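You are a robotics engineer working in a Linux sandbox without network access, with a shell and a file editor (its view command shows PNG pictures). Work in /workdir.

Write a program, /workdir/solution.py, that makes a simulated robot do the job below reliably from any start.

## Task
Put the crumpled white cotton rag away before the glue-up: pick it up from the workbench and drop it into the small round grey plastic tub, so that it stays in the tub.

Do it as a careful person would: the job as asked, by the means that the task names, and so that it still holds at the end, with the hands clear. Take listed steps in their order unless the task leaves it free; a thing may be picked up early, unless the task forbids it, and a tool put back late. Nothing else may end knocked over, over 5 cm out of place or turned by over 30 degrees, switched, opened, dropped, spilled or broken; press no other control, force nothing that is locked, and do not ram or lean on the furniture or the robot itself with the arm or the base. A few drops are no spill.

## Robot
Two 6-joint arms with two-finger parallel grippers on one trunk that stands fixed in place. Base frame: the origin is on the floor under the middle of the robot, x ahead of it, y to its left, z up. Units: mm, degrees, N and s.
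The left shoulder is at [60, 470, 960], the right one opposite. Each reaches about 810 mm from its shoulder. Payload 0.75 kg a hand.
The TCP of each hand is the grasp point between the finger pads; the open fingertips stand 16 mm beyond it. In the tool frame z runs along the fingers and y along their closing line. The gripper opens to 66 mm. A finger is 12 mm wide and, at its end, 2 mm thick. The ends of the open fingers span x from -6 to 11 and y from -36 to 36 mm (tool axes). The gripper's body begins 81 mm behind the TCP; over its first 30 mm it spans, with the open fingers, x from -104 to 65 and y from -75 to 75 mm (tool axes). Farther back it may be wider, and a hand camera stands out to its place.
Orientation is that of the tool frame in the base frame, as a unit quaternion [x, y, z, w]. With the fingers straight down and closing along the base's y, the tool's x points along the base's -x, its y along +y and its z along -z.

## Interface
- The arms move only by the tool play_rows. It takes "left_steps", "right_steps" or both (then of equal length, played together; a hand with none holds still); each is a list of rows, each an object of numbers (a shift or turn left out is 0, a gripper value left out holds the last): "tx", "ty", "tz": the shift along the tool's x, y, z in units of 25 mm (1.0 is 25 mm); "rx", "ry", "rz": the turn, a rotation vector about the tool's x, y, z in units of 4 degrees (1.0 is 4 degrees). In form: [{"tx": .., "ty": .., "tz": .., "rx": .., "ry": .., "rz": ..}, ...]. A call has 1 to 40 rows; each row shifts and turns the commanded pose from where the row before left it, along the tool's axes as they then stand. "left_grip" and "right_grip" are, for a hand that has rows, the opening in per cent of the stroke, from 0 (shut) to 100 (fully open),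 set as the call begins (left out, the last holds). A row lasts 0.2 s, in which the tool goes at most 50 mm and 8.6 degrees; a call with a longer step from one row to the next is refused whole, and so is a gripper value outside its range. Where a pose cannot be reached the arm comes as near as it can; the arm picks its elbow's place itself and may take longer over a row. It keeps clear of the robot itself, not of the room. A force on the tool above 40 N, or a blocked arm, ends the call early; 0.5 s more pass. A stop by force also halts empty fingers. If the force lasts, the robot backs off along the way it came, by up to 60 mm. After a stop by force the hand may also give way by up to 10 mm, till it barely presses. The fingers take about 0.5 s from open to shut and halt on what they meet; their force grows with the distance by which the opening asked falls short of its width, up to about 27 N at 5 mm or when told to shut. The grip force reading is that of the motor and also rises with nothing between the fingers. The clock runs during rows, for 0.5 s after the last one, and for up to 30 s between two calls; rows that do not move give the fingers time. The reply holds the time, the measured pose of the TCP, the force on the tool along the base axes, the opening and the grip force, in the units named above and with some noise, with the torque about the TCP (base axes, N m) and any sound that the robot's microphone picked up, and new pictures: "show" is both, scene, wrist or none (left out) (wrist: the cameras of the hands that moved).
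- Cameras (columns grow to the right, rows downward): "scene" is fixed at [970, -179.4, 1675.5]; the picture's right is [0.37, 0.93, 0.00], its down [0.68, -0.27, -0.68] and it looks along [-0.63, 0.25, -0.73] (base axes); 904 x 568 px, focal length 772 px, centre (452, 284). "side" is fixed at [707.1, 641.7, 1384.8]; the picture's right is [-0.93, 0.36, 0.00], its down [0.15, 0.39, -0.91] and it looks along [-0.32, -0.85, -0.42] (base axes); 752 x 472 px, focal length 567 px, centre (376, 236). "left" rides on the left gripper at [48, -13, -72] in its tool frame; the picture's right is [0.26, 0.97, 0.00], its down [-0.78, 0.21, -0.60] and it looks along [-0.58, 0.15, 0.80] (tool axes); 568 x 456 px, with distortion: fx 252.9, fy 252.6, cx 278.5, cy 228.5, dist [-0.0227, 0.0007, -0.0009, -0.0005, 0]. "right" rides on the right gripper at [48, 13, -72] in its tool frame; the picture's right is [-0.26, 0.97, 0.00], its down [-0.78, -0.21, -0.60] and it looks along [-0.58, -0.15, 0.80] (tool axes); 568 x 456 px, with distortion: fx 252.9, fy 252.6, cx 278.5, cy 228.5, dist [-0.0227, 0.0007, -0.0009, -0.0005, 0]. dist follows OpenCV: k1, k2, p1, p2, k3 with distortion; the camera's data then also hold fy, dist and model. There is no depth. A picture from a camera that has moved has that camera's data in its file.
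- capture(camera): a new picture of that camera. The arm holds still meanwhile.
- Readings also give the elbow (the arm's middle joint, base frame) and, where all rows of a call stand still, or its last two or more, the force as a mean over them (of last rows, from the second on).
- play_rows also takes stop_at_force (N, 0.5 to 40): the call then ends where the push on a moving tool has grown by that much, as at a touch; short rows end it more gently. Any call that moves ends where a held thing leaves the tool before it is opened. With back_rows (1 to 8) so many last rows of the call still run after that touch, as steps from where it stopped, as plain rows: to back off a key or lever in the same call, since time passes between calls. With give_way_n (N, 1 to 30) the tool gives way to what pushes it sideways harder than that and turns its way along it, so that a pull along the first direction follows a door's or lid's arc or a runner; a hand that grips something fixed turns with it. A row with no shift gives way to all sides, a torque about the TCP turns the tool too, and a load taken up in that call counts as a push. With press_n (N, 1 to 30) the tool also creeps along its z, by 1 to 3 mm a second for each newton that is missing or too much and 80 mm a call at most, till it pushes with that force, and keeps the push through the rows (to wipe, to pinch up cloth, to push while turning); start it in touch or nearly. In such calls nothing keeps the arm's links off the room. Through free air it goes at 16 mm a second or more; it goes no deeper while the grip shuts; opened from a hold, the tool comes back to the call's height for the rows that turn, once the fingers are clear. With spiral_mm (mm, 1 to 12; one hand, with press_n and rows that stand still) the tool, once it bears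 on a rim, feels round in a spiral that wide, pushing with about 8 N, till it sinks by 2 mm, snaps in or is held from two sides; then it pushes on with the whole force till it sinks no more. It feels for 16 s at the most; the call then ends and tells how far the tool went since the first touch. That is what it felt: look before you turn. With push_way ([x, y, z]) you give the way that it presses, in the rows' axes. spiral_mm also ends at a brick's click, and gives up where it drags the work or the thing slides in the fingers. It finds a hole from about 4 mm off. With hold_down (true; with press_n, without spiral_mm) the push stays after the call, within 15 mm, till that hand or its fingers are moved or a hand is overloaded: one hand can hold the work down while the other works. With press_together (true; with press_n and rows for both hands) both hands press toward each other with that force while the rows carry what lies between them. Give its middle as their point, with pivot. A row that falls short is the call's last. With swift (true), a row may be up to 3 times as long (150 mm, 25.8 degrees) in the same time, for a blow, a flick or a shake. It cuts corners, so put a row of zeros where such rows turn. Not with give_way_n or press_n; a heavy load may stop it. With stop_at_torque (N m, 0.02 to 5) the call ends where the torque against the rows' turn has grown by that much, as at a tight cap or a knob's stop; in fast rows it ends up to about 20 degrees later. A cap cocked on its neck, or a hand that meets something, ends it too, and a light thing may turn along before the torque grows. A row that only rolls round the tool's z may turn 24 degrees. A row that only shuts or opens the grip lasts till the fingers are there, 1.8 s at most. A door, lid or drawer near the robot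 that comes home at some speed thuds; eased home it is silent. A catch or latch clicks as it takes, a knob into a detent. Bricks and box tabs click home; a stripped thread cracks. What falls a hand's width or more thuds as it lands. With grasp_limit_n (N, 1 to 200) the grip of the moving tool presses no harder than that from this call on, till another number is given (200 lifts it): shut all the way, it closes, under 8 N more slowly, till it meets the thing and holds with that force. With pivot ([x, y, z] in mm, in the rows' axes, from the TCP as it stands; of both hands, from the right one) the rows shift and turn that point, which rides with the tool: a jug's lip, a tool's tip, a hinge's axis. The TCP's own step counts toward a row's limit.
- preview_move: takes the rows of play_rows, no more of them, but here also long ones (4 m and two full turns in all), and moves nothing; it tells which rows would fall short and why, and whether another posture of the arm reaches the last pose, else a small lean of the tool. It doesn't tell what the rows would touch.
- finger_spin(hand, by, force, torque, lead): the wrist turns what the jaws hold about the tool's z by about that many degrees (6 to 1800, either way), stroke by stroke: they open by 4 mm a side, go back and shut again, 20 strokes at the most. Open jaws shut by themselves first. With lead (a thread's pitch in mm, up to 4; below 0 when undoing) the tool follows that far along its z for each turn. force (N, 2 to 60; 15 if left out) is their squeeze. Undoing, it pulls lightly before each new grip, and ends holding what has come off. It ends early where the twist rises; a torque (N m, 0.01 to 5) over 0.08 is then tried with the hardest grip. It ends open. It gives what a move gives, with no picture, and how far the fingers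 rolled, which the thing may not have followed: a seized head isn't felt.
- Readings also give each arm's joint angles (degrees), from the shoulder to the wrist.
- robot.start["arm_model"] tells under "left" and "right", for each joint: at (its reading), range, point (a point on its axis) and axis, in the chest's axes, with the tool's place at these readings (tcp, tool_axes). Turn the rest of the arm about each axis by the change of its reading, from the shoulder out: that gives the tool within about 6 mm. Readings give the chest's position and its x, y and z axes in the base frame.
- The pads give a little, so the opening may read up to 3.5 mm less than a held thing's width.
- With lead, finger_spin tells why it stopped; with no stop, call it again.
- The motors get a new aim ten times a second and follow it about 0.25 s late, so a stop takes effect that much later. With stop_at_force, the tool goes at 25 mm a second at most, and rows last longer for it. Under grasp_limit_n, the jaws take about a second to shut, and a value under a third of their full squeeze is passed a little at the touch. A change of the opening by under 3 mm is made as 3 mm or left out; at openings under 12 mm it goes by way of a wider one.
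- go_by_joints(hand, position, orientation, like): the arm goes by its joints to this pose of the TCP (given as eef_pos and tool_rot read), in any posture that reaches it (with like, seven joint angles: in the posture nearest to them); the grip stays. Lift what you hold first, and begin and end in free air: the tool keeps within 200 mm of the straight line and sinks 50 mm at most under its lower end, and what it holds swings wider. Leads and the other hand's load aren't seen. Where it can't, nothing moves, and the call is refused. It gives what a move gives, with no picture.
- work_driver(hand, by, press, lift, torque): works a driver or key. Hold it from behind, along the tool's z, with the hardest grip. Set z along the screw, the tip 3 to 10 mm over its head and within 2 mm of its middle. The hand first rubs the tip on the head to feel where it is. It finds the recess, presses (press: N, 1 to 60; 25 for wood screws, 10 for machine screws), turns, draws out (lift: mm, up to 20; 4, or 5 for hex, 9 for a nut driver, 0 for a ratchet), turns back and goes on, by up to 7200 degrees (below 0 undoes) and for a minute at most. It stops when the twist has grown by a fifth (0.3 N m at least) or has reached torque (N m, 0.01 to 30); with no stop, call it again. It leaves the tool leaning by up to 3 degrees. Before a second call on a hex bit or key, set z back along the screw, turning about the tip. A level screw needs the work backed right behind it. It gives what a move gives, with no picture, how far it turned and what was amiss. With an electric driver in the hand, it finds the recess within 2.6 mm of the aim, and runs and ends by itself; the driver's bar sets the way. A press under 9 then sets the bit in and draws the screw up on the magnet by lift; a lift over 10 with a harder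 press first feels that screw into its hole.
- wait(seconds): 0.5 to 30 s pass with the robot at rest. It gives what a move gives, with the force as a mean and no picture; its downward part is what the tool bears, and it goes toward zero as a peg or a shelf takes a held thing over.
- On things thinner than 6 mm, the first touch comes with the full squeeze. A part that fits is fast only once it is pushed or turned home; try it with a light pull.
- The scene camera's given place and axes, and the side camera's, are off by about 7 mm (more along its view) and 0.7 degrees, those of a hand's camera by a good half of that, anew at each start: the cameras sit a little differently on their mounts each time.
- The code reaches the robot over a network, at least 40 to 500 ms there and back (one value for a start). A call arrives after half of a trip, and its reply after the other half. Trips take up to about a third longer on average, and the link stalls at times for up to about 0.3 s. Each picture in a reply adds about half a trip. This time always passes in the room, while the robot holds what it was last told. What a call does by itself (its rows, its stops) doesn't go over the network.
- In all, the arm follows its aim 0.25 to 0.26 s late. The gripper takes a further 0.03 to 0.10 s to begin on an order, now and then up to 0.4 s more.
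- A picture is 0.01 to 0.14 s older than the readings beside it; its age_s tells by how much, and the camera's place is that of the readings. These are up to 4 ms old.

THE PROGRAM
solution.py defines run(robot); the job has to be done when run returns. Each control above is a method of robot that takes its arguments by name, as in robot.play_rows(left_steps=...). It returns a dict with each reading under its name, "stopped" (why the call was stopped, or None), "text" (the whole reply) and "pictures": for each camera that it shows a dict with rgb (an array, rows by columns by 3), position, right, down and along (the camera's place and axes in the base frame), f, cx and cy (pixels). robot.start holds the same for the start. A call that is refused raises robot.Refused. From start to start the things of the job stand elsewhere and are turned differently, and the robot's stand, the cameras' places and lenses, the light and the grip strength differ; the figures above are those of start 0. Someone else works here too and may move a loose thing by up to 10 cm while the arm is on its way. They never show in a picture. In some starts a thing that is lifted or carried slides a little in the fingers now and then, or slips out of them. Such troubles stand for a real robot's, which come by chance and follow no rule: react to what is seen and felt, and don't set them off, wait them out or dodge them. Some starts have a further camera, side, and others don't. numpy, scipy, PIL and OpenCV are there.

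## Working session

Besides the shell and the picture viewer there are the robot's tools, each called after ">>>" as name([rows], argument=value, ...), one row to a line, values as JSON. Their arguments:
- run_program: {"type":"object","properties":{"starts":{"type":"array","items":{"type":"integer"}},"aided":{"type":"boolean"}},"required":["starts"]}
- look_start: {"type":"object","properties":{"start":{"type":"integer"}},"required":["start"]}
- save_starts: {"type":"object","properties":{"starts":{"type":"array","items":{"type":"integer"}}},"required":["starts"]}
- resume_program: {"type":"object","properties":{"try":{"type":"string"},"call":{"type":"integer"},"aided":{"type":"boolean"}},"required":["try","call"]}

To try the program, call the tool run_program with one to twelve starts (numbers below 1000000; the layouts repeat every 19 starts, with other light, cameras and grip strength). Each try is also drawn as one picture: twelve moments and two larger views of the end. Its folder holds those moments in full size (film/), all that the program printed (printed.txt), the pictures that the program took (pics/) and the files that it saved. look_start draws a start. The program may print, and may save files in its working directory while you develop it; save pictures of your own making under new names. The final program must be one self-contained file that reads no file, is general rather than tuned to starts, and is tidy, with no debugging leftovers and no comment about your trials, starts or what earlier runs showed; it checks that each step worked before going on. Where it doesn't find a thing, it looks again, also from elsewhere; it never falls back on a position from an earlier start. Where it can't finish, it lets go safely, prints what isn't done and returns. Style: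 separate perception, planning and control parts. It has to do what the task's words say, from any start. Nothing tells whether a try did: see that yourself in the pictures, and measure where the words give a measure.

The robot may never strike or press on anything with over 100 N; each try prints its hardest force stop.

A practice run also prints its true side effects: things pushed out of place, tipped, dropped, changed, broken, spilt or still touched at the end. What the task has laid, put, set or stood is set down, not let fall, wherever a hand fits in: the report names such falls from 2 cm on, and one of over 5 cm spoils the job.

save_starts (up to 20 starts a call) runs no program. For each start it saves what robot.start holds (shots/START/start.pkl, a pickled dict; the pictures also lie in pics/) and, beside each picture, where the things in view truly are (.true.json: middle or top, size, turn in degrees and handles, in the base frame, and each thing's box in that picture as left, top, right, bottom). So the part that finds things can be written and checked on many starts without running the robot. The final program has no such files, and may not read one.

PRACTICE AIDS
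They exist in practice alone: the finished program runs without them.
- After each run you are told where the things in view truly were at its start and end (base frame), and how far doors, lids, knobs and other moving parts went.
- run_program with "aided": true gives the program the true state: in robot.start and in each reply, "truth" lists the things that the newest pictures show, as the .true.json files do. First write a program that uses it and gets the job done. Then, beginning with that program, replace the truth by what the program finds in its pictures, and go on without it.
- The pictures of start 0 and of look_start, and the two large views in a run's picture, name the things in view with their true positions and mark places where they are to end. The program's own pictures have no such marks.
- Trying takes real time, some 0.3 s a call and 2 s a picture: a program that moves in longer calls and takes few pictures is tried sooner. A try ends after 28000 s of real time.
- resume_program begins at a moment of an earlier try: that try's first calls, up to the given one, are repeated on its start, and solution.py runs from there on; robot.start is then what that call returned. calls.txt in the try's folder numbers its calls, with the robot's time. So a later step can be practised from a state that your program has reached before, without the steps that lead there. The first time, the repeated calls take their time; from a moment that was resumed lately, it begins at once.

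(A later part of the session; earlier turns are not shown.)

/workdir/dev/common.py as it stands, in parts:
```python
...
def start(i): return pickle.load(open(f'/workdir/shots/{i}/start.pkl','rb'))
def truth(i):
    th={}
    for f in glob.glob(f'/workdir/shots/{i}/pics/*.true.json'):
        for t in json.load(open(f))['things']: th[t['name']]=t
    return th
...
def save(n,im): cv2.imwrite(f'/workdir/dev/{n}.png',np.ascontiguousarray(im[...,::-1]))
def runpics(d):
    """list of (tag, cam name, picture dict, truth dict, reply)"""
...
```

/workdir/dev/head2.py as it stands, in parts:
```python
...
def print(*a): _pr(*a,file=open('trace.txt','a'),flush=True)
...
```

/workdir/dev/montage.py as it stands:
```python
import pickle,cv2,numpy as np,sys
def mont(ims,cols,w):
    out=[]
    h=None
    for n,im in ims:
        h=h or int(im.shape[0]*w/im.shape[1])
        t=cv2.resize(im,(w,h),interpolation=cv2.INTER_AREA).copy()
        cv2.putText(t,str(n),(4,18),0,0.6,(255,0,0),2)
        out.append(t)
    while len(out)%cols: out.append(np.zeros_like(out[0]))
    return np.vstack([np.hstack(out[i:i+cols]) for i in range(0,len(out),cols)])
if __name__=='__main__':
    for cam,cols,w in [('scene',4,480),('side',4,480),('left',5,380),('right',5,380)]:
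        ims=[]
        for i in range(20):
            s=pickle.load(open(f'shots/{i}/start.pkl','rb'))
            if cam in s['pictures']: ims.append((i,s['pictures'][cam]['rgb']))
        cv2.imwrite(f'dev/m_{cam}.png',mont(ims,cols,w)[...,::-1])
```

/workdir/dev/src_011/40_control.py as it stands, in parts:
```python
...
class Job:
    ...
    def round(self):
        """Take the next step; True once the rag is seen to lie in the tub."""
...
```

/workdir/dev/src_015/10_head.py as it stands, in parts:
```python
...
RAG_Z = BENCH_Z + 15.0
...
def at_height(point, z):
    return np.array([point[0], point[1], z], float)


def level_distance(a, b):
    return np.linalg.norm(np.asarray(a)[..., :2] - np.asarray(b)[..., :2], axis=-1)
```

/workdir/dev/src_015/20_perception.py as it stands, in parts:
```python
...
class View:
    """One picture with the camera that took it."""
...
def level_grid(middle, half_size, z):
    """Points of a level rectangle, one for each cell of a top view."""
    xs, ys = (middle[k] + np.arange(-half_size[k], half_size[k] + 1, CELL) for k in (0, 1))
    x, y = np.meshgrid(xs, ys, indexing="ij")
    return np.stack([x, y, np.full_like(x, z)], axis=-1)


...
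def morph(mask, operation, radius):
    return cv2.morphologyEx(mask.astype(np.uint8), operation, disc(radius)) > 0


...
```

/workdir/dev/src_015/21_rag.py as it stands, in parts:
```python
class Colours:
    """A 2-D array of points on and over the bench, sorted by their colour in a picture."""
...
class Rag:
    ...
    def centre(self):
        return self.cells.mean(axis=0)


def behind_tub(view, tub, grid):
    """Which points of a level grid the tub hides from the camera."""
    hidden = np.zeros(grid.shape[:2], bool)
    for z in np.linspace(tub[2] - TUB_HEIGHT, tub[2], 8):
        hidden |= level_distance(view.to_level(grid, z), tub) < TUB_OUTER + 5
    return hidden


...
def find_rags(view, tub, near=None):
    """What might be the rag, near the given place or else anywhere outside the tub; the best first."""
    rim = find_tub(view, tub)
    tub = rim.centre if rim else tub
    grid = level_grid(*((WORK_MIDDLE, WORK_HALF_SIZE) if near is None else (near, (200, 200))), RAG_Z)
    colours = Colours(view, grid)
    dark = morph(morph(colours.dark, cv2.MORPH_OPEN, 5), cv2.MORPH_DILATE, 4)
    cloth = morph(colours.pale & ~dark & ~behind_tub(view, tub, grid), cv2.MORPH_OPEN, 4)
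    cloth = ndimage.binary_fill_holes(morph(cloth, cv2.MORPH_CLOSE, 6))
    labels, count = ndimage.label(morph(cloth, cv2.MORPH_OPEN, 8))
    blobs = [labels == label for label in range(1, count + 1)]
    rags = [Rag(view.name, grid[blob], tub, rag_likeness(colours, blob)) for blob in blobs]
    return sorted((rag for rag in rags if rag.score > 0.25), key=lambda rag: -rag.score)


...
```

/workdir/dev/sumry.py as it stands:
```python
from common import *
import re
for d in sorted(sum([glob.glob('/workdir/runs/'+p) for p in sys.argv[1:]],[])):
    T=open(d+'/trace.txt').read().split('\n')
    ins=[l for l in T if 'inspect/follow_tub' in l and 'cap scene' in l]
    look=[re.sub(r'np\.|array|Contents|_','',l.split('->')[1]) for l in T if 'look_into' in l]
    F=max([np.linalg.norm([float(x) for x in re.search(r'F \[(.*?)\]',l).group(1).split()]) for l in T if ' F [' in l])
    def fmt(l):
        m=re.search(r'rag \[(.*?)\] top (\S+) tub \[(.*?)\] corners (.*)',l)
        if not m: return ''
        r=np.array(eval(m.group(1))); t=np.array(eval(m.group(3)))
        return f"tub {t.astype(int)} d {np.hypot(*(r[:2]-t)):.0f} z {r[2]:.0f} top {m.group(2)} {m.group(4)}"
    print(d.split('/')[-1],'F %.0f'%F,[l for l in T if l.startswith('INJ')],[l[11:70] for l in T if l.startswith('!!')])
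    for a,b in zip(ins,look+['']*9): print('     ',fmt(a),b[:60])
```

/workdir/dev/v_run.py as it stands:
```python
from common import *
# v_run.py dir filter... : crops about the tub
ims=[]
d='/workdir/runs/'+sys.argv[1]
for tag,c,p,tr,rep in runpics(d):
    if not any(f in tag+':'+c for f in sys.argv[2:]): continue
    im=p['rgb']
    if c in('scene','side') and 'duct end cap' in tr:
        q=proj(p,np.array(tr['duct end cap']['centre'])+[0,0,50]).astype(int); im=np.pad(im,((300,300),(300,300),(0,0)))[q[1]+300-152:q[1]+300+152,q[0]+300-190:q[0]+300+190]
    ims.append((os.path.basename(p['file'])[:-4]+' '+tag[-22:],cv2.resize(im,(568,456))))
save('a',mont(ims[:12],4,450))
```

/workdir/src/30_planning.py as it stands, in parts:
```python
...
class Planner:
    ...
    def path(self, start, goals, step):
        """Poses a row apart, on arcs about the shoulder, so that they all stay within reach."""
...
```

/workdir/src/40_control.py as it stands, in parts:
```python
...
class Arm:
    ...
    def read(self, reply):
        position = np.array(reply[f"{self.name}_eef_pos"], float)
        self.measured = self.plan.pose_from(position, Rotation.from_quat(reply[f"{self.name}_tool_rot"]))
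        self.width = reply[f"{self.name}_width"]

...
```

```bash
cd /workdir/dev; python3 stats.py '01[1-8]*' | cut -c1-170; python3 sumry.py '018_start51' ; grep -v "^l \|^r " ../runs/018_start51/trace.txt | cut -c1-200 | sed -n 1,140p
```

```text
8 018:45 pinch 1 [-271, 199] hang [241, -40, -3] rel [-230, 1] 1135 end [-2, 0] 947.0 50
12 018:54 pinch 12 [-318, -222] hang [232, -16, -92] rel [-228, -2] 1132 end [2, 0] 956.0 52
13 011:18 pinch 40 [-12, 16] hang [11, 2, -69] rel [11, 3] 972 end [-3, 10] 973.0 80
32 012:115 pinch 56 [-10, -2] hang [-4, 7, -32] rel [10, -3] 979 end [1, 9] 951.0 51
32 013:125 pinch 32 [-15, 20] hang [18, -5, -65] rel [1, 8] 981 end [14, 0] 960.0 37
32 013:128 pinch 44 [2, -4] hang [-9, 5, -26] rel [14, -8] 982 end [-9, 5] 954.0 52
32 015:49 pinch 20 [-6, 9] hang [12, -1, -26] rel [-3, 8] 982 end [8, 4] 959.0 39
32 015:52 pinch 8 [-24, 2] hang [24, 15, -13] rel [11, -5] 983 end [9, 0] 963.0 50
34 011:31 pinch 46 [8, -2] hang [-12, 3, -31] rel [9, -4] 980 end [-8, 3] 953.0 53
37 013:123 pinch 56 [-11, -5] hang [7, 3, -36] rel [12, -6] 979 end [4, -1] 951.0 50
38 013:126 pinch 47 [-10, -6] hang [8, 3, -30] rel [4, -8] 982 end [-2, -6] 957.0 51
38 015:50 pinch 35 [-7, -3] hang [12, 0, -25] rel [5, -1] 980 end [8, 0] 954.0 51
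46 012:116 pinch 47 [-15, 1] hang [18, -1, -19] rel [1, -3] 982 end [8, -6] 955.0 52
46 013:129 pinch 41 [-6, -5] hang [10, 3, -24] rel [3, -3] 980 end [-2, 3] 949.0 50
47 014:142 pinch 53 [-15, -4] hang [16, 2, -27] rel [38, -1] 994 end [18, 6] 963.0 44
48 013:121 pinch 37 [-13, 12] hang [13, 1, -33] rel [6, 1] 982 end [6, 4] 972.0 50
48 013:122 pinch 47 [-10, 0] hang [8, 2, -21] rel [0, -2] 983 end [0, 9] 943.0 51
49 011:0 pinch 36 [-20, 0] hang [26, -5, -19] rel [-1, 10] 985 end [6, 0] 947.0 52
49 014:124 pinch 47 [-26, -6] hang [30, -7, -30] rel [0, 35] 993 end [-1, 20] 981.0 47
50 014:134 pinch 56 [-8, -4] hang [3, 6, -31] rel [38, -10] 998 end [-7, 10] 959.0 48
50 015:40 pinch 37 [-11, 0] hang [17, -1, -16] rel [10, -3] 988 end [11, -2] 964.0 51
50 015:46 pinch 47 [-10, -1] hang [8, 1, -25] rel [5, -5] 986 end [11, -5] 966.0 49
51 014:136 pinch 44 [-20, -1] hang [24, -4, -27] rel [-31, 2] 1000 end [-3, -1] 946.0 53
53 012:117 pinch 47 [-14, -2] hang [20, -4, -32] rel [3, 1] 990 end [12, -6] 960.0 49
55 012:114 pinch 40 [-21, 2] hang [25, -7, -14] rel [-4, 8] 991 end [3, 3] 950.0 48
55 012:118 pinch 47 [-11, -3] hang [12, 0, -33] rel [1, -5] 990 end [6, -6] 958.0 48
55 013:130 pinch 58 [4, -7] hang [-5, 7, -44] rel [12, -12] 991 end [5, -7] 948.0 52
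56 014:133 pinch 41 [-26, -2] hang [32, -8, -15] rel [-3, -35] 1002 end [22, -30] 984.0 84
56 015:42 pinch 47 [-11, -1] hang [13, 3, -24] rel [4, -4] 988 end [7, -3] 968.0 52
58 014:137 pinch 50 [-6, -3] hang [8, 0, -23] rel [12, 31] 1004 end [7, 8] 970.0 50
60 012:119 pinch 56 [-4, -4] hang [2, 5, -26] rel [12, -5] 995 end [2, 10] 952.0 50
60 014:135 pinch 47 [-11, 4] hang [16, -3, -16] rel [43, 5] 994 end [59, -7] 982.0 97
61 013:127 pinch 53 [-13, 3] hang [14, 0, -14] rel [5, 2] 996 end [17, 9] 972.0 52
61 013:131 pinch 41 [15, 4] hang [0, 6, -41] rel [17, -4] 994 end [6, -1] 972.0 83
65 013:120 pinch 53 [-9, -6] hang [7, 7, -26] rel [7, -6] 999 end [4, 7] 959.0 49
67 011:6 pinch 51 [-3, -9] hang [6, 9, -26] rel [17, -4] 1002 end [10, 6] 957.0 52
68 018:44 pinch 56 [-13, 6] hang [18, 4, -33] rel [7, 3] 1008 end [27, 10] 989.0 82
69 014:138 pinch 56 [-7, -6] hang [8, 9, -26] rel [41, 21] 1008 end [49, 38] 978.0 100
69 015:44 pinch 56 [-13, 6] hang [21, 4, -31] rel [15, 3] 1011 end [34, 5] 995.0 56
018_start51 F 35 ['INJECT relay'] ['the rag was not where the hand looked', 'the rag was not where the hand looked', 'the rag was not where the hand looked', 'the rag was not found', 'the rag was not where the hand looked', 'the rag was not where the hand looked', 'the rag was not where the hand looked']
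      tub [ 501 -116] d 225 z 911 top 930.0 [(202, 901), (250, 901), (231, 902), (262, 913)]  (folds=float64(0.0), overhang=None)
      tub [ 501 -116] d 225 z 911 top 930.0 [(202, 901), (250, 901), (231, 902), (262, 913)]  (folds=float64(0.0006472491909385113), overhang=None)
      tub [ 501 -116] d 225 z 911 top 930.0 [(202, 901), (250, 901), (231, 902), (262, 913)]  (folds=float64(0.0), overhang=None)
      tub [ 501 -116] d 225 z 911 top 930.0 [(202, 901), (250, 901), (231, 902), (262, 913)]  (folds=float64(0.0), overhang=None)
      tub [ 501 -116] d 225 z 911 top 930.0 [(202, 901), (250, 901), (231, 902), (262, 913)]  (folds=float64(0.0), overhang=None)
      tub [ 501 -116] d 225 z 911 top 930.0 [(202, 901), (250, 901), (231, 902), (262, 913)]  (folds=float64(0.0025889967637540453), overhang=None)
      tub [ 501 -116] d 225 z 911 top 930.0 [(202, 901), (250, 901), (231, 902), (262, 913)]  (folds=float64(0.0), overhang=None)
INJECT relay
start TRUE rag [734.0, 167.0, 910.0] top 939.0 tub [501.0, -116.0] corners [(412, 901), (305, 901), (288, 903), (377, 901)]
   cap scene search_tub/views_from_everywhere TRUE rag [734.0, 167.0, 910.0] top 939.0 tub [501.0, -116.0] corners [(412, 901), (305, 901), (288, 903), (377, 901)]
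       find_tub scene -> [ 494. -113.  965.] tilt [0.1 0.1] seen 0.92
   cap scene search_rag/views_from_everywhere TRUE rag [734.0, 167.0, 910.0] top 939.0 tub [501.0, -116.0] corners [(412, 901), (305, 901), (288, 903), (377, 901)]
       find_tub scene -> [ 494. -113.  965.] tilt [0.1 0.1] seen 0.93
       find_rags scene -> ['[717. 162. 915.] area 10232 score 1.00']
   cap scene pick_from_bench/close_look_at_rag/follow_tub TRUE rag [734.0, 167.0, 910.0] top 939.0 tub [501.0, -116.0] corners [(412, 901), (305, 901), (288, 903), (377, 901)]
       find_tub scene -> [ 490. -111.  965.] tilt [0.1 0. ] seen 0.76
   cap left pick_from_bench/close_look_at_rag TRUE rag [734.0, 167.0, 910.0] top 939.0 tub [501.0, -116.0] corners [(412, 901), (305, 901), (288, 903), (377, 901)]
       find_tub left -> None
       find_rags left -> ['[728. 171. 915.] area 11040 score 1.00']
   cap right put_in_tub TRUE rag [708.0, 183.0, 1093.0] top 1125.0 tub [501.0, -116.0] corners [(385, 1047), (332, 1048), (322, 1063), (367, 1100)]
       find_tub right -> [ 496. -112.  964.] tilt [-0.3 -0.6] seen 0.92
   cap scene put_in_tub/pass_on TRUE rag [708.0, 183.0, 1094.0] top 1126.0 tub [501.0, -116.0] corners [(383, 1048), (333, 1048), (322, 1064), (367, 1101)]
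   cap side put_in_tub/pass_on TRUE rag [708.0, 183.0, 1095.0] top 1126.0 tub [501.0, -116.0] corners [(383, 1049), (333, 1049), (322, 1064), (367, 1101)]
   cap right inspect/follow_tub TRUE rag [416.0, 92.0, 911.0] top 930.0 tub [501.0, -116.0] corners [(202, 901), (250, 901), (231, 902), (262, 913)]
       find_tub right -> [ 498. -111.  962.] tilt [ 0. -1.] seen 0.91
   cap right inspect/close_look_at_tub TRUE rag [416.0, 92.0, 911.0] top 930.0 tub [501.0, -116.0] corners [(202, 901), (250, 901), (231, 902), (262, 913)]
       find_tub right -> [ 509. -113.  968.] tilt [-2.3  3.4] seen 0.99
       look_into right -> Contents(folds=np.float64(0.0), overhang=None)
   cap scene search_rag/views_from_everywhere TRUE rag [416.0, 92.0, 911.0] top 930.0 tub [501.0, -116.0] corners [(202, 901), (250, 901), (231, 902), (262, 913)]
       find_tub scene -> [ 494. -113.  965.] tilt [0.1 0. ] seen 0.90
       find_rags scene -> []
   cap side search_rag/views_from_everywhere TRUE rag [416.0, 92.0, 911.0] top 930.0 tub [501.0, -116.0] corners [(202, 901), (250, 901), (231, 902), (262, 913)]
       find_tub side -> [ 498. -102.  965.] tilt [ 0.1 -0. ] seen 0.81
       find_rags side -> ['[ 669. -533.  915.] area 6596 score 0.36']
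   cap left search_rag/views_from_everywhere TRUE rag [416.0, 92.0, 911.0] top 930.0 tub [501.0, -116.0] corners [(202, 901), (250, 901), (231, 902), (262, 913)]
       find_tub left -> [ 498. -117.  964.] tilt [ 0.7 -0.1] seen 0.88
       find_rags left -> ['[411.  90. 915.] area 8724 score 0.95', '[ 703. -531.  915.] area 11312 score 0.40']
   cap right pick_from_bench/aim/close_look_at_tub TRUE rag [416.0, 92.0, 911.0] top 930.0 tub [501.0, -116.0] corners [(202, 901), (250, 901), (231, 902), (262, 913)]
       find_tub right -> [ 498. -118.  963.] tilt [-2.2 -2.1] seen 0.98
   cap scene pick_from_bench/aim TRUE rag [416.0, 92.0, 911.0] top 930.0 tub [501.0, -116.0] corners [(202, 901), (250, 901), (231, 902), (262, 913)]
       find_tub scene -> [ 494. -113.  965.] tilt [0.1 0. ] seen 0.82
   cap side pick_from_bench/aim TRUE rag [416.0, 92.0, 911.0] top 930.0 tub [501.0, -116.0] corners [(202, 901), (250, 901), (231, 902), (262, 913)]
       find_tub side -> [ 498. -102.  964.] tilt [ 0.2 -0. ] seen 0.81
   cap left pick_from_bench/aim TRUE rag [416.0, 92.0, 911.0] top 930.0 tub [501.0, -116.0] corners [(202, 901), (250, 901), (231, 902), (262, 913)]
       find_tub left -> [ 499. -117.  964.] tilt [ 0.4 -0.4] seen 0.88
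   cap scene pick_from_bench/close_look_at_rag/follow_tub TRUE rag [416.0, 92.0, 911.0] top 930.0 tub [501.0, -116.0] corners [(202, 901), (250, 901), (231, 902), (262, 913)]
       find_tub scene -> [ 494. -113.  965.] tilt [0.1 0. ] seen 0.93
   cap right pick_from_bench/close_look_at_rag TRUE rag [416.0, 92.0, 911.0] top 930.0 tub [501.0, -116.0] corners [(202, 901), (250, 901), (231, 902), (262, 913)]
       find_tub right -> None
       find_rags right -> ['[334. 153. 915.] area 26084 score 0.29']
   cap scene pick_from_bench/close_look_at_rag/follow_tub TRUE rag [416.0, 92.0, 911.0] top 930.0 tub [501.0, -116.0] corners [(202, 901), (250, 901), (231, 902), (262, 913)]
       find_tub scene -> [ 494. -113.  965.] tilt [0.1 0. ] seen 0.93
   cap right pick_from_bench/close_look_at_rag TRUE rag [416.0, 92.0, 911.0] top 930.0 tub [501.0, -116.0] corners [(202, 901), (250, 901), (231, 902), (262, 913)]
       find_tub right -> None
       find_rags right -> []
   cap scene pick_from_bench/close_look_at_rag/follow_tub TRUE rag [416.0, 92.0, 911.0] top 930.0 tub [501.0, -116.0] corners [(202, 901), (250, 901), (231, 902), (262, 913)]
       find_tub scene -> [ 494. -113.  965.] tilt [0.1 0.1] seen 0.94
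   cap right pick_from_bench/close_look_at_rag TRUE rag [416.0, 92.0, 911.0] top 930.0 tub [501.0, -116.0] corners [(202, 901), (250, 901), (231, 902), (262, 913)]
       find_tub right -> None
       find_rags right -> []
   cap scene pick_from_bench/close_look_at_rag/follow_tub TRUE rag [416.0, 92.0, 911.0] top 930.0 tub [501.0, -116.0] corners [(202, 901), (250, 901), (231, 902), (262, 913)]
       find_tub scene -> [ 494. -113.  965.] tilt [0.1 0. ] seen 0.92
   cap right pick_from_bench/close_look_at_rag TRUE rag [416.0, 92.0, 911.0] top 930.0 tub [501.0, -116.0] corners [(202, 901), (250, 901), (231, 902), (262, 913)]
       find_tub right -> None
       find_rags right -> []
!! SETBACK the rag was not where the hand looked
   cap scene inspect/follow_tub TRUE rag [416.0, 92.0, 911.0] top 930.0 tub [501.0, -116.0] corners [(202, 901), (250, 901), (231, 902), (262, 913)]
       find_tub scene -> [ 494. -113.  965.] tilt [0.1 0. ] seen 0.93
   cap right inspect/close_look_at_tub TRUE rag [416.0, 92.0, 911.0] top 930.0 tub [501.0, -116.0] corners [(202, 901), (250, 901), (231, 902), (262, 913)]
       find_tub right -> [ 508. -113.  967.] tilt [-1.6  3.5] seen 0.98
       look_into right -> Contents(folds=np.float64(0.0006472491909385113), overhang=None)
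   cap scene search_rag/views_from_everywhere TRUE rag [416.0, 92.0, 911.0] top 930.0 tub [501.0, -116.0] corners [(202, 901), (250, 901), (231, 902), (262, 913)]
       find_tub scene -> [ 494. -113.  965.] tilt [0.1 0. ] seen 0.89
       find_rags scene -> []
   cap side search_rag/views_from_everywhere TRUE rag [416.0, 92.0, 911.0] top 930.0 tub [501.0, -116.0] corners [(202, 901), (250, 901), (231, 902), (262, 913)]
       find_tub side -> [ 498. -102.  964.] tilt [ 0.1 -0. ] seen 0.81
       find_rags side -> ['[ 669. -533.  915.] area 6528 score 0.37']
   cap left search_rag/views_from_everywhere TRUE rag [416.0, 92.0, 911.0] top 930.0 tub [501.0, -116.0] corners [(202, 901), (250, 901), (231, 902), (262, 913)]
       find_tub left -> [ 499. -116.  965.] tilt [ 0.9 -0.1] seen 0.89
       find_rags left -> ['[419.  90. 915.] area 7772 score 0.96']
   cap right search_rag/views_from_everywhere TRUE rag [416.0, 92.0, 911.0] top 930.0 tub [501.0, -116.0] corners [(202, 901), (250, 901), (231, 902), (262, 913)]
       find_tub right -> [ 497. -112.  963.] tilt [-0.1 -1.1] seen 0.93
       find_rags right -> []
   cap left search_rag/views_from_everywhere TRUE rag [416.0, 92.0, 911.0] top 930.0 tub [501.0, -116.0] corners [(202, 901), (250, 901), (231, 902), (262, 913)]
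       find_tub left -> None
       find_rags left -> ['[427. 103. 915.] area 5460 score 0.91']
   cap left search_rag/views_from_everywhere TRUE rag [416.0, 92.0, 911.0] top 930.0 tub [501.0, -116.0] corners [(202, 901), (250, 901), (231, 902), (262, 913)]
       find_tub left -> [ 499. -118.  962.] tilt [ 0.5 -0.1] seen 0.85
       find_rags left -> ['[394.  95. 915.] area 10816 score 0.81']
   cap left search_rag/views_from_everywhere TRUE rag [416.0, 92.0, 911.0] top 930.0 tub [501.0, -116.0] corners [(202, 901), (250, 901), (231, 902), (262, 913)]
       find_tub left -> None
       find_rags left -> []
   cap right search_rag/views_from_everywhere TRUE rag [416.0, 92.0, 911.0] top 930.0 tub [501.0, -116.0] corners [(202, 901), (250, 901), (231, 902), (262, 913)]
       find_tub right -> [ 498. -114.  964.] tilt [-0.5 -0.8] seen 0.95
       find_rags right -> []
   cap right search_rag/views_from_everywhere TRUE rag [416.0, 92.0, 911.0] top 930.0 tub [501.0, -116.0] corners [(202, 901), (250, 901), (231, 902), (262, 913)]
       find_tub right -> None
       find_rags right -> []
   cap right search_rag/views_from_everywhere TRUE rag [416.0, 92.0, 911.0] top 930.0 tub [501.0, -116.0] corners [(202, 901), (250, 901), (231, 902), (262, 913)]
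       find_tub right -> None
       find_rags right -> []
   cap scene search_rag/views_from_everywhere TRUE rag [416.0, 92.0, 911.0] top 930.0 tub [501.0, -116.0] corners [(202, 901), (250, 901), (231, 902), (262, 913)]
       find_tub scene -> [ 494. -113.  965.] tilt [0.1 0.1] seen 0.91
       find_rags scene -> []
   cap side search_rag/views_from_everywhere TRUE rag [416.0, 92.0, 911.0] top 930.0 tub [501.0, -116.0] corners [(202, 901), (250, 901), (231, 902), (262, 913)]
       find_tub side -> [ 498. -102.  964.] tilt [ 0.1 -0. ] seen 0.82
       find_rags side -> ['[ 668. -533.  915.] area 6572 score 0.35']
   cap right pick_from_bench/aim/close_look_at_tub TRUE rag [416.0, 92.0, 911.0] top 930.0 tub [501.0, -116.0] corners [(202, 901), (250, 901), (231, 902), (262, 913)]
       find_tub right -> [ 498. -118.  963.] tilt [-2.3 -1.9] seen 0.98
   cap scene pick_from_bench/aim TRUE rag [416.0, 92.0, 911.0] top 930.0 tub [501.0, -116.0] corners [(202, 901), (250, 901), (231, 902), (262, 913)]
       find_tub scene -> [ 490. -111.  965.] tilt [0.1 0. ] seen 0.72
   cap side pick_from_bench/aim TRUE rag [416.0, 92.0, 911.0] top 930.0 tub [501.0, -116.0] corners [(202, 901), (250, 901), (231, 902), (262, 913)]
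       find_tub side -> [ 498. -102.  964.] tilt [0.2 0. ] seen 0.81
   cap left pick_from_bench/aim TRUE rag [416.0, 92.0, 911.0] top 930.0 tub [501.0, -116.0] corners [(202, 901), (250, 901), (231, 902), (262, 913)]
       find_tub left -> [ 499. -116.  964.] tilt [ 1.  -0.1] seen 0.87
   cap scene pick_from_bench/close_look_at_rag/follow_tub TRUE rag [416.0, 92.0, 911.0] top 930.0 tub [501.0, -116.0] corners [(202, 901), (250, 901), (231, 902), (262, 913)]
       find_tub scene -> [ 494. -113.  965.] tilt [0.1 0. ] seen 0.92
   cap right pick_from_bench/close_look_at_rag TRUE rag [416.0, 92.0, 911.0] top 930.0 tub [501.0, -116.0] corners [(202, 901), (250, 901), (231, 902), (262, 913)]
       find_tub right -> None
       find_rags right -> ['[ 796. -711.  915.] area 9276 score 0.44']
   cap scene pick_from_bench/close_look_at_rag/follow_tub TRUE rag [416.0, 92.0, 911.0] top 930.0 tub [501.0, -116.0] corners [(202, 901), (250, 901), (231, 902), (262, 913)]
       find_tub scene -> [ 494. -113.  965.] tilt [0.1 0.1] seen 0.92
   cap right pick_from_bench/close_look_at_rag TRUE rag [416.0, 92.0, 911.0] top 930.0 tub [501.0, -116.0] corners [(202, 901), (250, 901), (231, 902), (262, 913)]
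       find_tub right -> None
       find_rags right -> ['[ 795. -709.  915.] area 8868 score 0.53']
   cap scene pick_from_bench/close_look_at_rag/follow_tub TRUE rag [416.0, 92.0, 911.0] top 930.0 tub [501.0, -116.0] corners [(202, 901), (250, 901), (231, 902), (262, 913)]
       find_tub scene -> [ 494. -113.  965.] tilt [0.1 0. ] seen 0.93
   cap right pick_from_bench/close_look_at_rag TRUE rag [416.0, 92.0, 911.0] top 930.0 tub [501.0, -116.0] corners [(202, 901), (250, 901), (231, 902), (262, 913)]
       find_tub right -> None
       find_rags right -> ['[ 802. -704.  915.] area 10264 score 0.67']
   cap scene pick_from_bench/close_look_at_rag/follow_tub TRUE rag [416.0, 92.0, 911.0] top 930.0 tub [501.0, -116.0] corners [(202, 901), (250, 901), (231, 902), (262, 913)]
       find_tub scene -> [ 494. -113.  965.] tilt [0.1 0.1] seen 0.93
   cap right pick_from_bench/close_look_at_rag TRUE rag [416.0, 92.0, 911.0] top 930.0 tub [501.0, -116.0] corners [(202, 901), (250, 901), (231, 902), (262, 913)]
       find_tub right -> None
       find_rags right -> ['[ 721. -504.  915.] area 6992 score 0.67', '[ 734. -659.  915.] area 14584 score 0.49']
!! SETBACK the rag was not where the hand looked
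   cap scene inspect/follow_tub TRUE rag [416.0, 92.0, 911.0] top 930.0 tub [501.0, -116.0] corners [(202, 901), (250, 901), (231, 902), (262, 913)]
       find_tub scene -> [ 494. -113.  965.] tilt [0.1 0. ] seen 0.93
   cap right inspect/close_look_at_tub TRUE rag [416.0, 92.0, 911.0] top 930.0 tub [501.0, -116.0] corners [(202, 901), (250, 901), (231, 902), (262, 913)]
       find_tub right -> [ 507. -113.  968.] tilt [-3.3  2. ] seen 0.94
       look_into right -> Contents(folds=np.float64(0.0), overhang=None)
   cap scene search_rag/views_from_everywhere TRUE rag [416.0, 92.0, 911.0] top 930.0 tub [501.0, -116.0] corners [(202, 901), (250, 901), (231, 902), (262, 913)]
       find_tub scene -> [ 494. -113.  966.] tilt [0.1 0.1] seen 0.91
       find_rags scene -> []
   cap side search_rag/views_from_everywhere TRUE rag [416.0, 92.0, 911.0] top 930.0 tub [501.0, -116.0] corners [(202, 901), (250, 901), (231, 902), (262, 913)]
       find_tub side -> [ 498. -102.  964.] tilt [0.1 0. ] seen 0.82
       find_rags side -> ['[ 668. -533.  915.] area 6584 score 0.36']
```

```bash
cd /workdir/dev; python3 v_run.py 018_start51 close_look_at_rag:right search_rag/views_from_everywhere:left; grep -n "close_look_at_rag" ../runs/018_start51/trace.txt | grep "^[0-9]*:r " | head -8 | cut -c1-220
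```

```text
56:r 7 pick_from_bench/close_look_at_rag/rise t 69.4 cmd [ 452. -157. 1150.] err [ 1. -0. -8.] ang [42, 0, 0] st 500 F [-6. -4. -9.] w 65.9  
58:r 15 pick_from_bench/close_look_at_rag t 77.3 cmd [ 371.   26. 1006.] err [-0.  1.  3.] ang [40, 0, 0] st 498 F [3. 6. 5.] w 65.9  
64:r 10 pick_from_bench/close_look_at_rag/rise t 81.3 cmd [ 371.   26. 1150.] err [-1. -2.  1.] ang [40, 0, 0] st 571 F [-12. -18. -13.] w 65.9  
65:r 9 pick_from_bench/close_look_at_rag t 84.0 cmd [ 293.   61. 1035.] err [  0.  -0. -12.] ang [40, 0, 0] st 506 F [ 7. 16.  3.] w 65.9  
71:r 8 pick_from_bench/close_look_at_rag/rise t 87.8 cmd [ 293.   61. 1150.] err [-1. -4.  1.] ang [40, 0, 0] st 567 F [ -8. -20. -12.] w 65.9  
72:r 8 pick_from_bench/close_look_at_rag t 90.2 cmd [ 303.   84. 1005.] err [-2. -1.  8.] ang [40, 0, 0] st 516 F [0. 4. 6.] w 65.9  
78:r 10 pick_from_bench/close_look_at_rag/rise t 94.3 cmd [ 303.   84. 1150.] err [-0. -2. -5.] ang [44, 0, 0] st 573 F [ -6. -15. -11.] w 65.9  
79:r 7 pick_from_bench/close_look_at_rag t 96.5 cmd [ 280.   30. 1075.] err [ -0.   1. -12.] ang [40, 0, 0] st 496 F [ 8. 17.  5.] w 65.9  
```

View /workdir/dev/a.png

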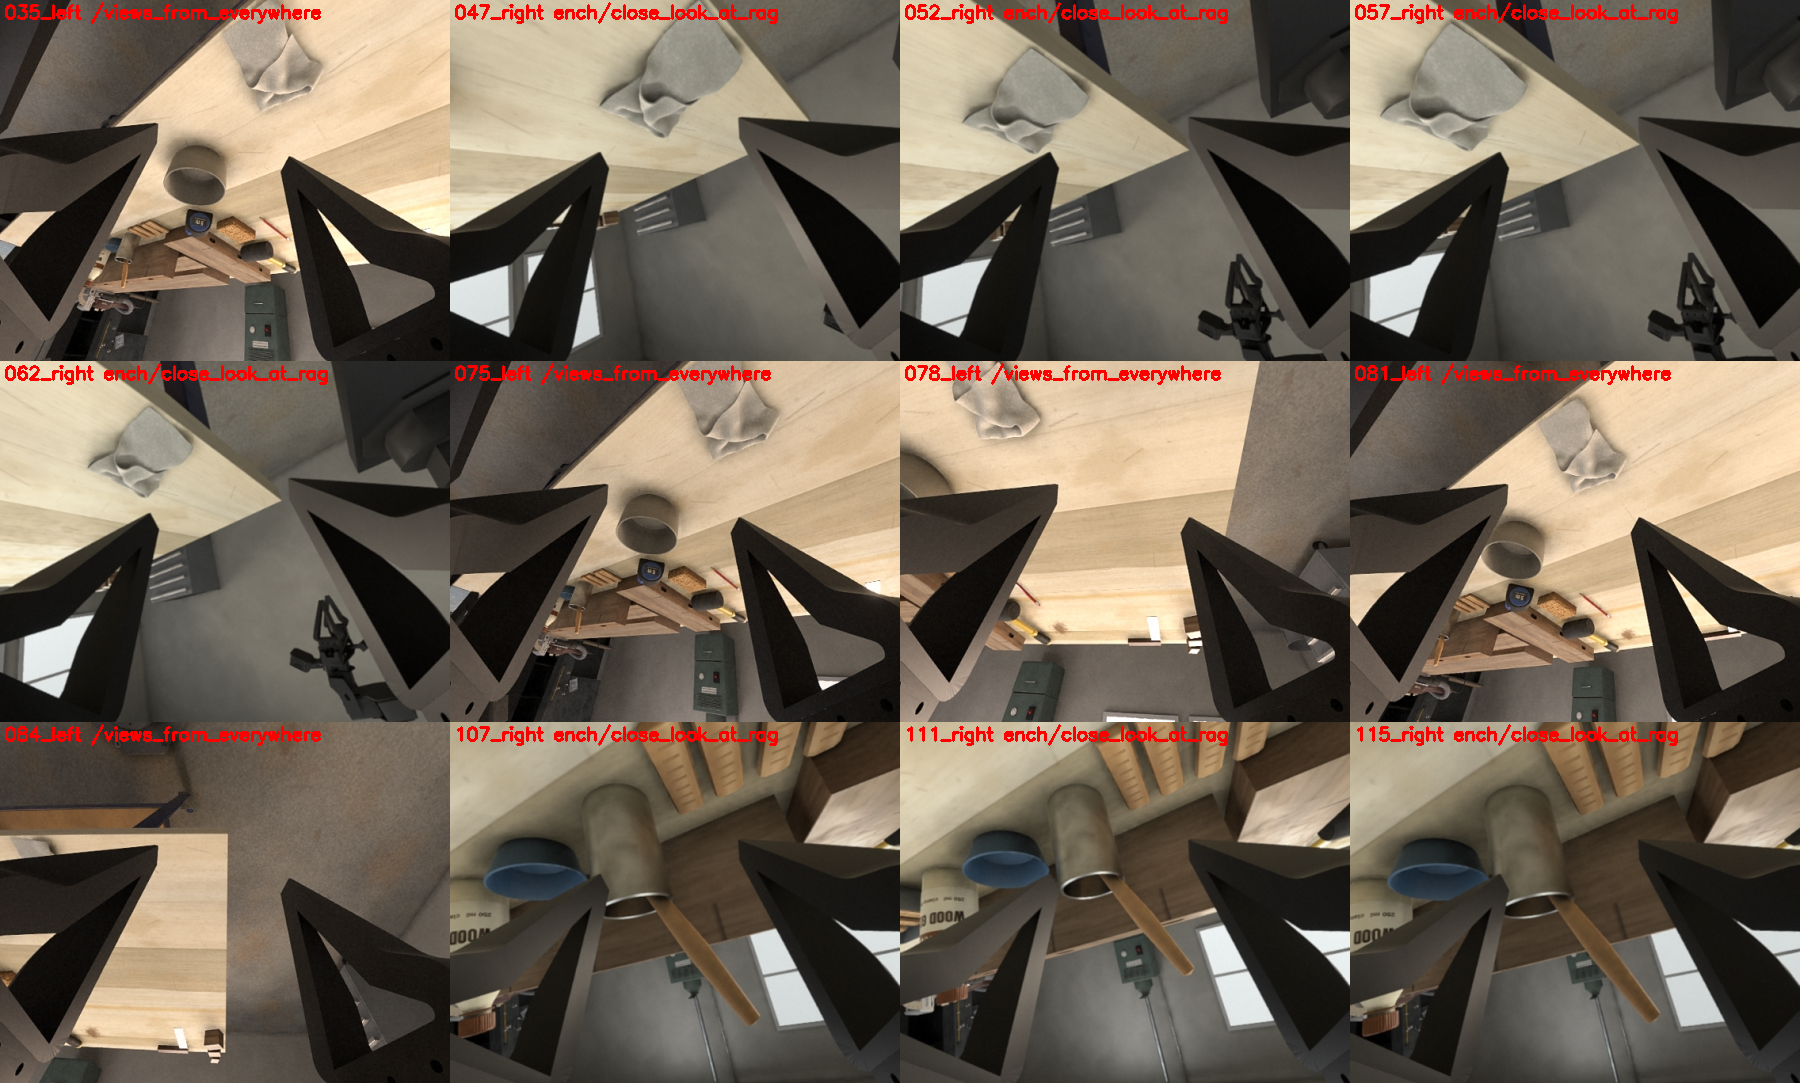

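```bash
cd /workdir/dev; cat common.py | head -60; cat t_rag.py; cat > t_edge.py <<'E'
from common import *
exec(''.join(open(f).read() for f in sorted(glob.glob('/workdir/src/[12]*.py'))))
ims=[]
P=[x for x in runpics('/workdir/runs/018_start51') if x[0].endswith('close_look_at_rag') and x[1]=='right'][:4]
for tag,c,p,tr,rep in P:
    v=View(c,p); near=np.array([411,90,915.]); grid=level_grid(near,(200,200),RAG_Z); C=Colours(v,grid)
    g=lambda a,lo,hi: cv2.cvtColor((np.clip((np.nan_to_num(a,nan=lo)-lo)/(hi-lo),0,1)*255).astype(np.uint8),cv2.COLOR_GRAY2RGB)
    ims+=[('tone',g(C.tone,-0.6,0.1)),('white',g(C.whiteness,0,1.5)),('cls',(np.dstack([C.wood,C.pale,C.dark])*255).astype(np.uint8))]
    print([(r.centre.round(),len(r.cells)*4,round(r.score,2)) for r in find_rags(v,np.array([500,-116,965.]),near)])
save('a',mont([(a,cv2.resize(b,(300,300))) for a,b in ims],6,300))
E
python3 t_edge.py
```

```text
import pickle,json,glob,cv2,numpy as np,os,sys
sys.path.insert(0,'/workdir'); sys.path.insert(0,'/workdir/dev')
from montage import mont
def start(i): return pickle.load(open(f'/workdir/shots/{i}/start.pkl','rb'))
def truth(i):
    th={}
    for f in glob.glob(f'/workdir/shots/{i}/pics/*.true.json'):
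        for t in json.load(open(f))['things']: th[t['name']]=t
    return th
def load(png):
    d=json.load(open(png[:-4]+'.json')); d={k:(np.array(v) if isinstance(v,list) else v) for k,v in d.items()}
    d['rgb']=cv2.imread(png)[...,::-1].copy(); return d
def proj(c,P):
    d=np.asarray(P,float)-c['position']; z=d@c['along']
    x=d@c['right']/z; y=d@c['down']/z
    if 'dist' in c:
        k1,k2,p1,p2,k3=c['dist']; r=x*x+y*y; k=1+k1*r+k2*r*r+k3*r**3
        x,y=x*k+2*p1*x*y+p2*(r+2*x*x),y*k+p1*(r+2*y*y)+2*p2*x*y
    return np.stack([c['f']*x+c['cx'],c.get('fy',c['f'])*y+c['cy']],-1)
def save(n,im): cv2.imwrite(f'/workdir/dev/{n}.png',np.ascontiguousarray(im[...,::-1]))
def runpics(d):
    """list of (tag, cam name, picture dict, truth dict, reply)"""
    L=pickle.load(open(d+'/log.pkl','rb')); out=[]
    files={}
    for f in sorted(glob.glob(d+'/pics/*.png')): files.setdefault(f.split('_')[-1][:-4],[]).append(f)
    for tag,rep,tr in L:
        for c,p in rep.get('pictures',{}).items():
            f=files[c].pop(0); q=dict(p); q['rgb']=cv2.imread(f)[...,::-1].copy(); q['file']=f
            out.append((tag,c,q,tr,rep))
    return out
def ring(c,r=56.5,z=965,n=60):
    a=np.linspace(0,2*np.pi,n,endpoint=False)
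    return np.stack([c[0]+r*np.cos(a),c[1]+r*np.sin(a),0*a+z],-1)
def dots(im,uv,col=(255,0,0),r=1):
    for p in uv:
        if np.all(np.abs(p)<3000): cv2.circle(im,(int(round(p[0])),int(round(p[1]))),r,col,-1)
from common import *
import time,warnings,collections
exec(''.join(open(f).read() for f in sorted(glob.glob('/workdir/src/[12]*.py'))))
np.set_printoptions(precision=2,suppress=True,linewidth=200)
res=collections.defaultdict(list)
_rl=rag_likeness
def rag_likeness(c,b):
    s=_rl(c,b); DBG.append((b,s)); return s
def one(key,name,c,p,tr,local=False):
    global DBG
    v=View(c,p); t=np.array(tr['duct end cap']['centre']); r=np.array(tr['cotton rag']['centre'])
    DBG=[]; t0=time.time(); a=(r,(200,200)) if local else (WORK_MIDDLE,WORK_HALF_SIZE)
    f=find_rag(v,at_height(t,RIM_Z),*a); g=level_grid(*a,915)
    c=[(g[b].mean(0),s) for b,s in DBG]
    good=[d for d in c if level_distance(d[0],r)<110]; bad=[d for d in c if level_distance(d[0],r)>=110]
    res[key].append((name,max([d[1] for d in good],default=0),max(bad,key=lambda d:d[1],default=(r,0)),time.time()-t0))
for i in range(100):
    s=start(i)
    for c in s['pictures']: one(('start',c),i,c,s['pictures'][c],truth(i))
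for d in sorted(glob.glob('/workdir/runs/009*')+glob.glob('/workdir/runs/010*')):
    for tag,c,p,tr,rep in runpics(d):
        if tag in('look','pre','aim','watch'): one((tag,c),d[-11:],c,p,tr,c=='left' and tag!='aim')
for k,v in res.items():
    print(k,len(v),'t %.2f'%np.mean([x[3] for x in v]),'true',np.percentile([x[1] for x in v],[0,2,5,20,50]),'false',np.percentile([x[2][1] for x in v],[50,90,98,100]),'beaten',[(x[0],round(x[1],2),round(float(x[2][1]),2)) for x in v if x[2][1]>max(x[1],0.35)][:6])
[(array([334., 153., 915.]), 26068, np.float64(0.29))]
[]
[]
[]
```

View /workdir/dev/a.png

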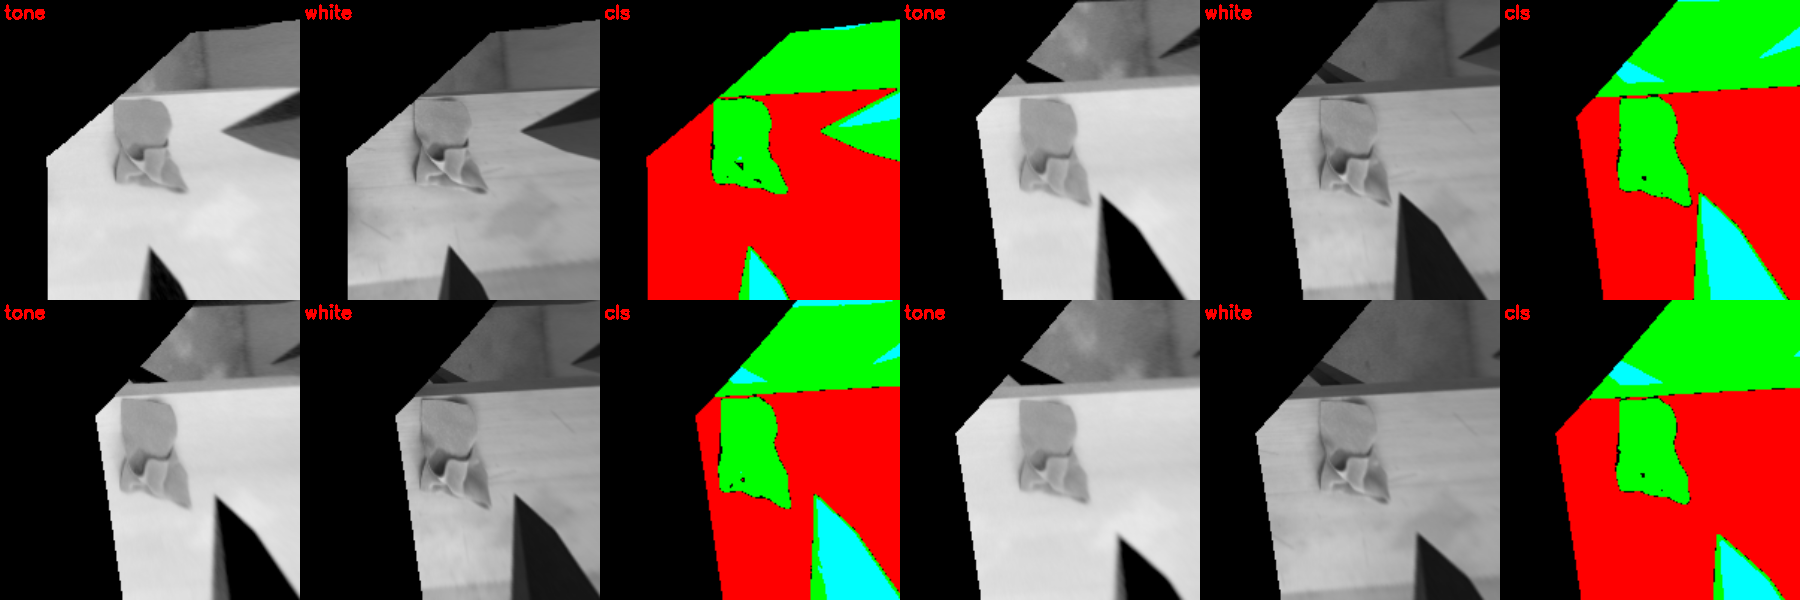

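```bash
cd /workdir; cp -r src dev/src_018; python3 - <<'E'
p='src/21_rag.py'; s=open(p).read()
s=s.replace('''def rag_likeness(''','''def bench_top(colours):
    """The cells within the outline of the largest stretch of wood."""
    outlines, _ = cv2.findContours(morph(colours.wood, cv2.MORPH_OPEN, 4).astype(np.uint8),
                                   cv2.RETR_EXTERNAL, cv2.CHAIN_APPROX_SIMPLE)
    top = np.zeros(colours.wood.shape, np.uint8)
    if outlines:
        cv2.fillConvexPoly(top, cv2.convexHull(max(outlines, key=cv2.contourArea)), 1)
    return top > 0


def rag_likeness(''')
s=s.replace("cloth = morph(colours.pale & ~dark & ~behind_tub(view, tub, grid), cv2.MORPH_OPEN, 4)","cloth = morph(colours.pale & bench_top(colours) & ~dark & ~behind_tub(view, tub, grid), cv2.MORPH_OPEN, 4)")
open(p,'w').write(s)
E
cd dev; python3 t_edge.py; cat > t_rag2.py <<'E'
from common import *
import collections,multiprocessing as mp
def mk(src):
    g={}; exec(''.join(open(f).read() for f in sorted(glob.glob(src+'/[12]*.py'))),g); return g
import types
def mod(name,src):
    m=types.ModuleType(name); sys.modules[name]=m; exec(''.join(open(f).read() for f in sorted(glob.glob(src+'/[12]*.py'))),m.__dict__); return m
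A=mod('A','/workdir/dev/src_018'); B=mod('B','/workdir/src')
def one(key,name,c,p,tr,local):
    t=np.array(tr['duct end cap']['centre']); r=np.array(tr['cotton rag']['centre']); out=[]
    if r[2]>930: return None
    for M in (A,B):
        v=M.View(c,p); f=M.find_rags(v,M.at_height(t,965),r if local else None)
        good=[x for x in f if M.level_distance(x.centre,r)<70]; bad=[x for x in f if M.level_distance(x.centre,r)>=70]
        out.append((max([x.score for x in good],default=0),max([x.score for x in bad],default=0),min([M.level_distance(x.centre,r) for x in good],default=np.nan)))
    return key,name,out
def job(a):
    if isinstance(a,int):
        s=start(a); return [one(('start',c),a,c,s['pictures'][c],truth(a),False) for c in s['pictures']]
    return [one((tag.split('/')[-1],c),os.path.basename(a)+':'+os.path.basename(p['file']),c,p,tr,tag.endswith('close_look_at_rag')) for tag,c,p,tr,rep in runpics(a) if tag.endswith(('close_look_at_rag','search_rag/views_from_everywhere')) and 'cotton rag' in tr and 'duct end cap' in tr]
if __name__=='__main__':
    cv2.setNumThreads(1)
    with mp.Pool(os.cpu_count()) as P: R=[x for l in P.map(job,list(range(60))+sorted(glob.glob('/workdir/runs/01[2-9]*')),1) for x in l if x]
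    res=collections.defaultdict(list)
    for k,n,o in R: res[k].append((n,np.array(o)))
    np.set_printoptions(precision=2,suppress=True,linewidth=200)
    for k,v in res.items():
        a=np.array([x[1] for x in v])
        for m in (0,1): print(k,len(v),'AB'[m],'true',np.percentile(a[:,m,0],[0,2,5,20,50]),'false',np.percentile(a[:,m,1],[50,90,98,100]),'err',np.nanpercentile(a[:,m,2],[50,95,100]))
        print('    worse',[(n,o[:,0].round(2).tolist()) for n,o in v if o[1,0]<o[0,0]-0.1][:8]); print('    morefalse',[(n,o[:,1].round(2).tolist()) for n,o in v if o[1,1]>max(o[0,1]+0.1,0.5)][:8])
E
nproc; time python3 t_rag2.py 2>&1 | grep -v Warn
```

```text
[(array([407.,  83., 915.]), 9128, np.float64(0.85))]
[]
[(array([412.,  92., 915.]), 10292, np.float64(0.81))]
[(array([412.,  90., 915.]), 10220, np.float64(0.83))]
2
  return _nanquantile_unchecked(
('start', 'scene') 60 A true [0.69 0.87 0.93 1.   1.  ] false [0.   0.35 0.42 0.55] err [14.79 26.97 35.18]
('start', 'scene') 60 B true [0.69 0.87 0.93 1.   1.  ] false [0.   0.34 0.42 0.55] err [14.79 26.97 35.18]
    worse []
    morefalse []
('start', 'right') 60 A true [0. 0. 0. 0. 0.] false [0.   0.03 0.67 0.69] err [40.8  53.24 54.66]
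('start', 'right') 60 B true [0. 0. 0. 0. 0.] false [0.   0.   0.64 0.69] err [40.8  50.87 51.69]
    worse []
    morefalse []
('start', 'left') 60 A true [0.   0.   0.   0.94 1.  ] false [0. 0. 1. 1.] err [33.32 55.04 69.87]
('start', 'left') 60 B true [0.   0.   0.   0.94 1.  ] false [0. 0. 1. 1.] err [33.32 55.04 69.87]
    worse []
    morefalse []
('start', 'side') 60 A true [0.3  0.33 0.48 0.95 1.  ] false [0.   0.26 0.39 0.89] err [19.42 36.64 51.55]
('start', 'side') 60 B true [0.3  0.33 0.48 0.95 1.  ] false [0.   0.03 0.39 0.7 ] err [19.42 36.64 51.55]
    worse []
    morefalse []
('views_from_everywhere', 'scene') 111 A true [0. 0. 0. 0. 1.] false [0.   0.43 0.44 0.48] err [19.03 29.89 46.24]
('views_from_everywhere', 'scene') 111 B true [0.   0.48 0.51 0.79 1.  ] false [0.   0.43 0.44 0.48] err [17.61 29.88 46.24]
    worse []
    morefalse []
('close_look_at_rag', 'left') 91 A true [0.   0.   0.   0.5  0.84] false [0.   0.5  0.54 0.57] err [12.56 29.78 31.22]
('close_look_at_rag', 'left') 91 B true [0.   0.   0.   0.5  0.82] false [0.   0.49 0.52 0.56] err [12.56 29.78 31.22]
    worse [('015_start49:045_left.png', [0.94, 0.74])]
    morefalse []
('views_from_everywhere', 'side') 35 A true [0. 0. 0. 0. 0.] false [0.35 0.37 0.38 0.4 ] err [22.94 23.04 23.09]
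('views_from_everywhere', 'side') 35 B true [0.   0.48 0.72 0.73 0.87] false [0.35 0.37 0.38 0.4 ] err [24.11 24.81 24.84]
    worse []
    morefalse []
('close_look_at_rag', 'right') 40 A true [0. 0. 0. 0. 0.] false [0.   0.   0.3  0.32] err [14.45 22.75 24.57]
('close_look_at_rag', 'right') 40 B true [0.   0.   0.   0.   0.81] false [0. 0. 0. 0.] err [13.29 19.66 24.57]
    worse []
    morefalse []
('views_from_everywhere', 'left') 37 A true [0.   0.   0.   0.81 0.9 ] false [0.   0.39 0.42 0.45] err [17.22 28.68 29.91]
('views_from_everywhere', 'left') 37 B true [0.   0.   0.   0.87 0.94] false [0.   0.3  0.39 0.4 ] err [ 6.09 15.65 28.91]
    worse []
    morefalse []
('views_from_everywhere', 'right') 28 A true [0. 0. 0. 0. 0.] false [0. 0. 0. 0.] err [nan nan nan]
('views_from_everywhere', 'right') 28 B true [0. 0. 0. 0. 0.] false [0. 0. 0. 0.] err [nan nan nan]
    worse []
    morefalse []
real	3m58.052s
user	6m28.986s
sys	0m18.482s
```

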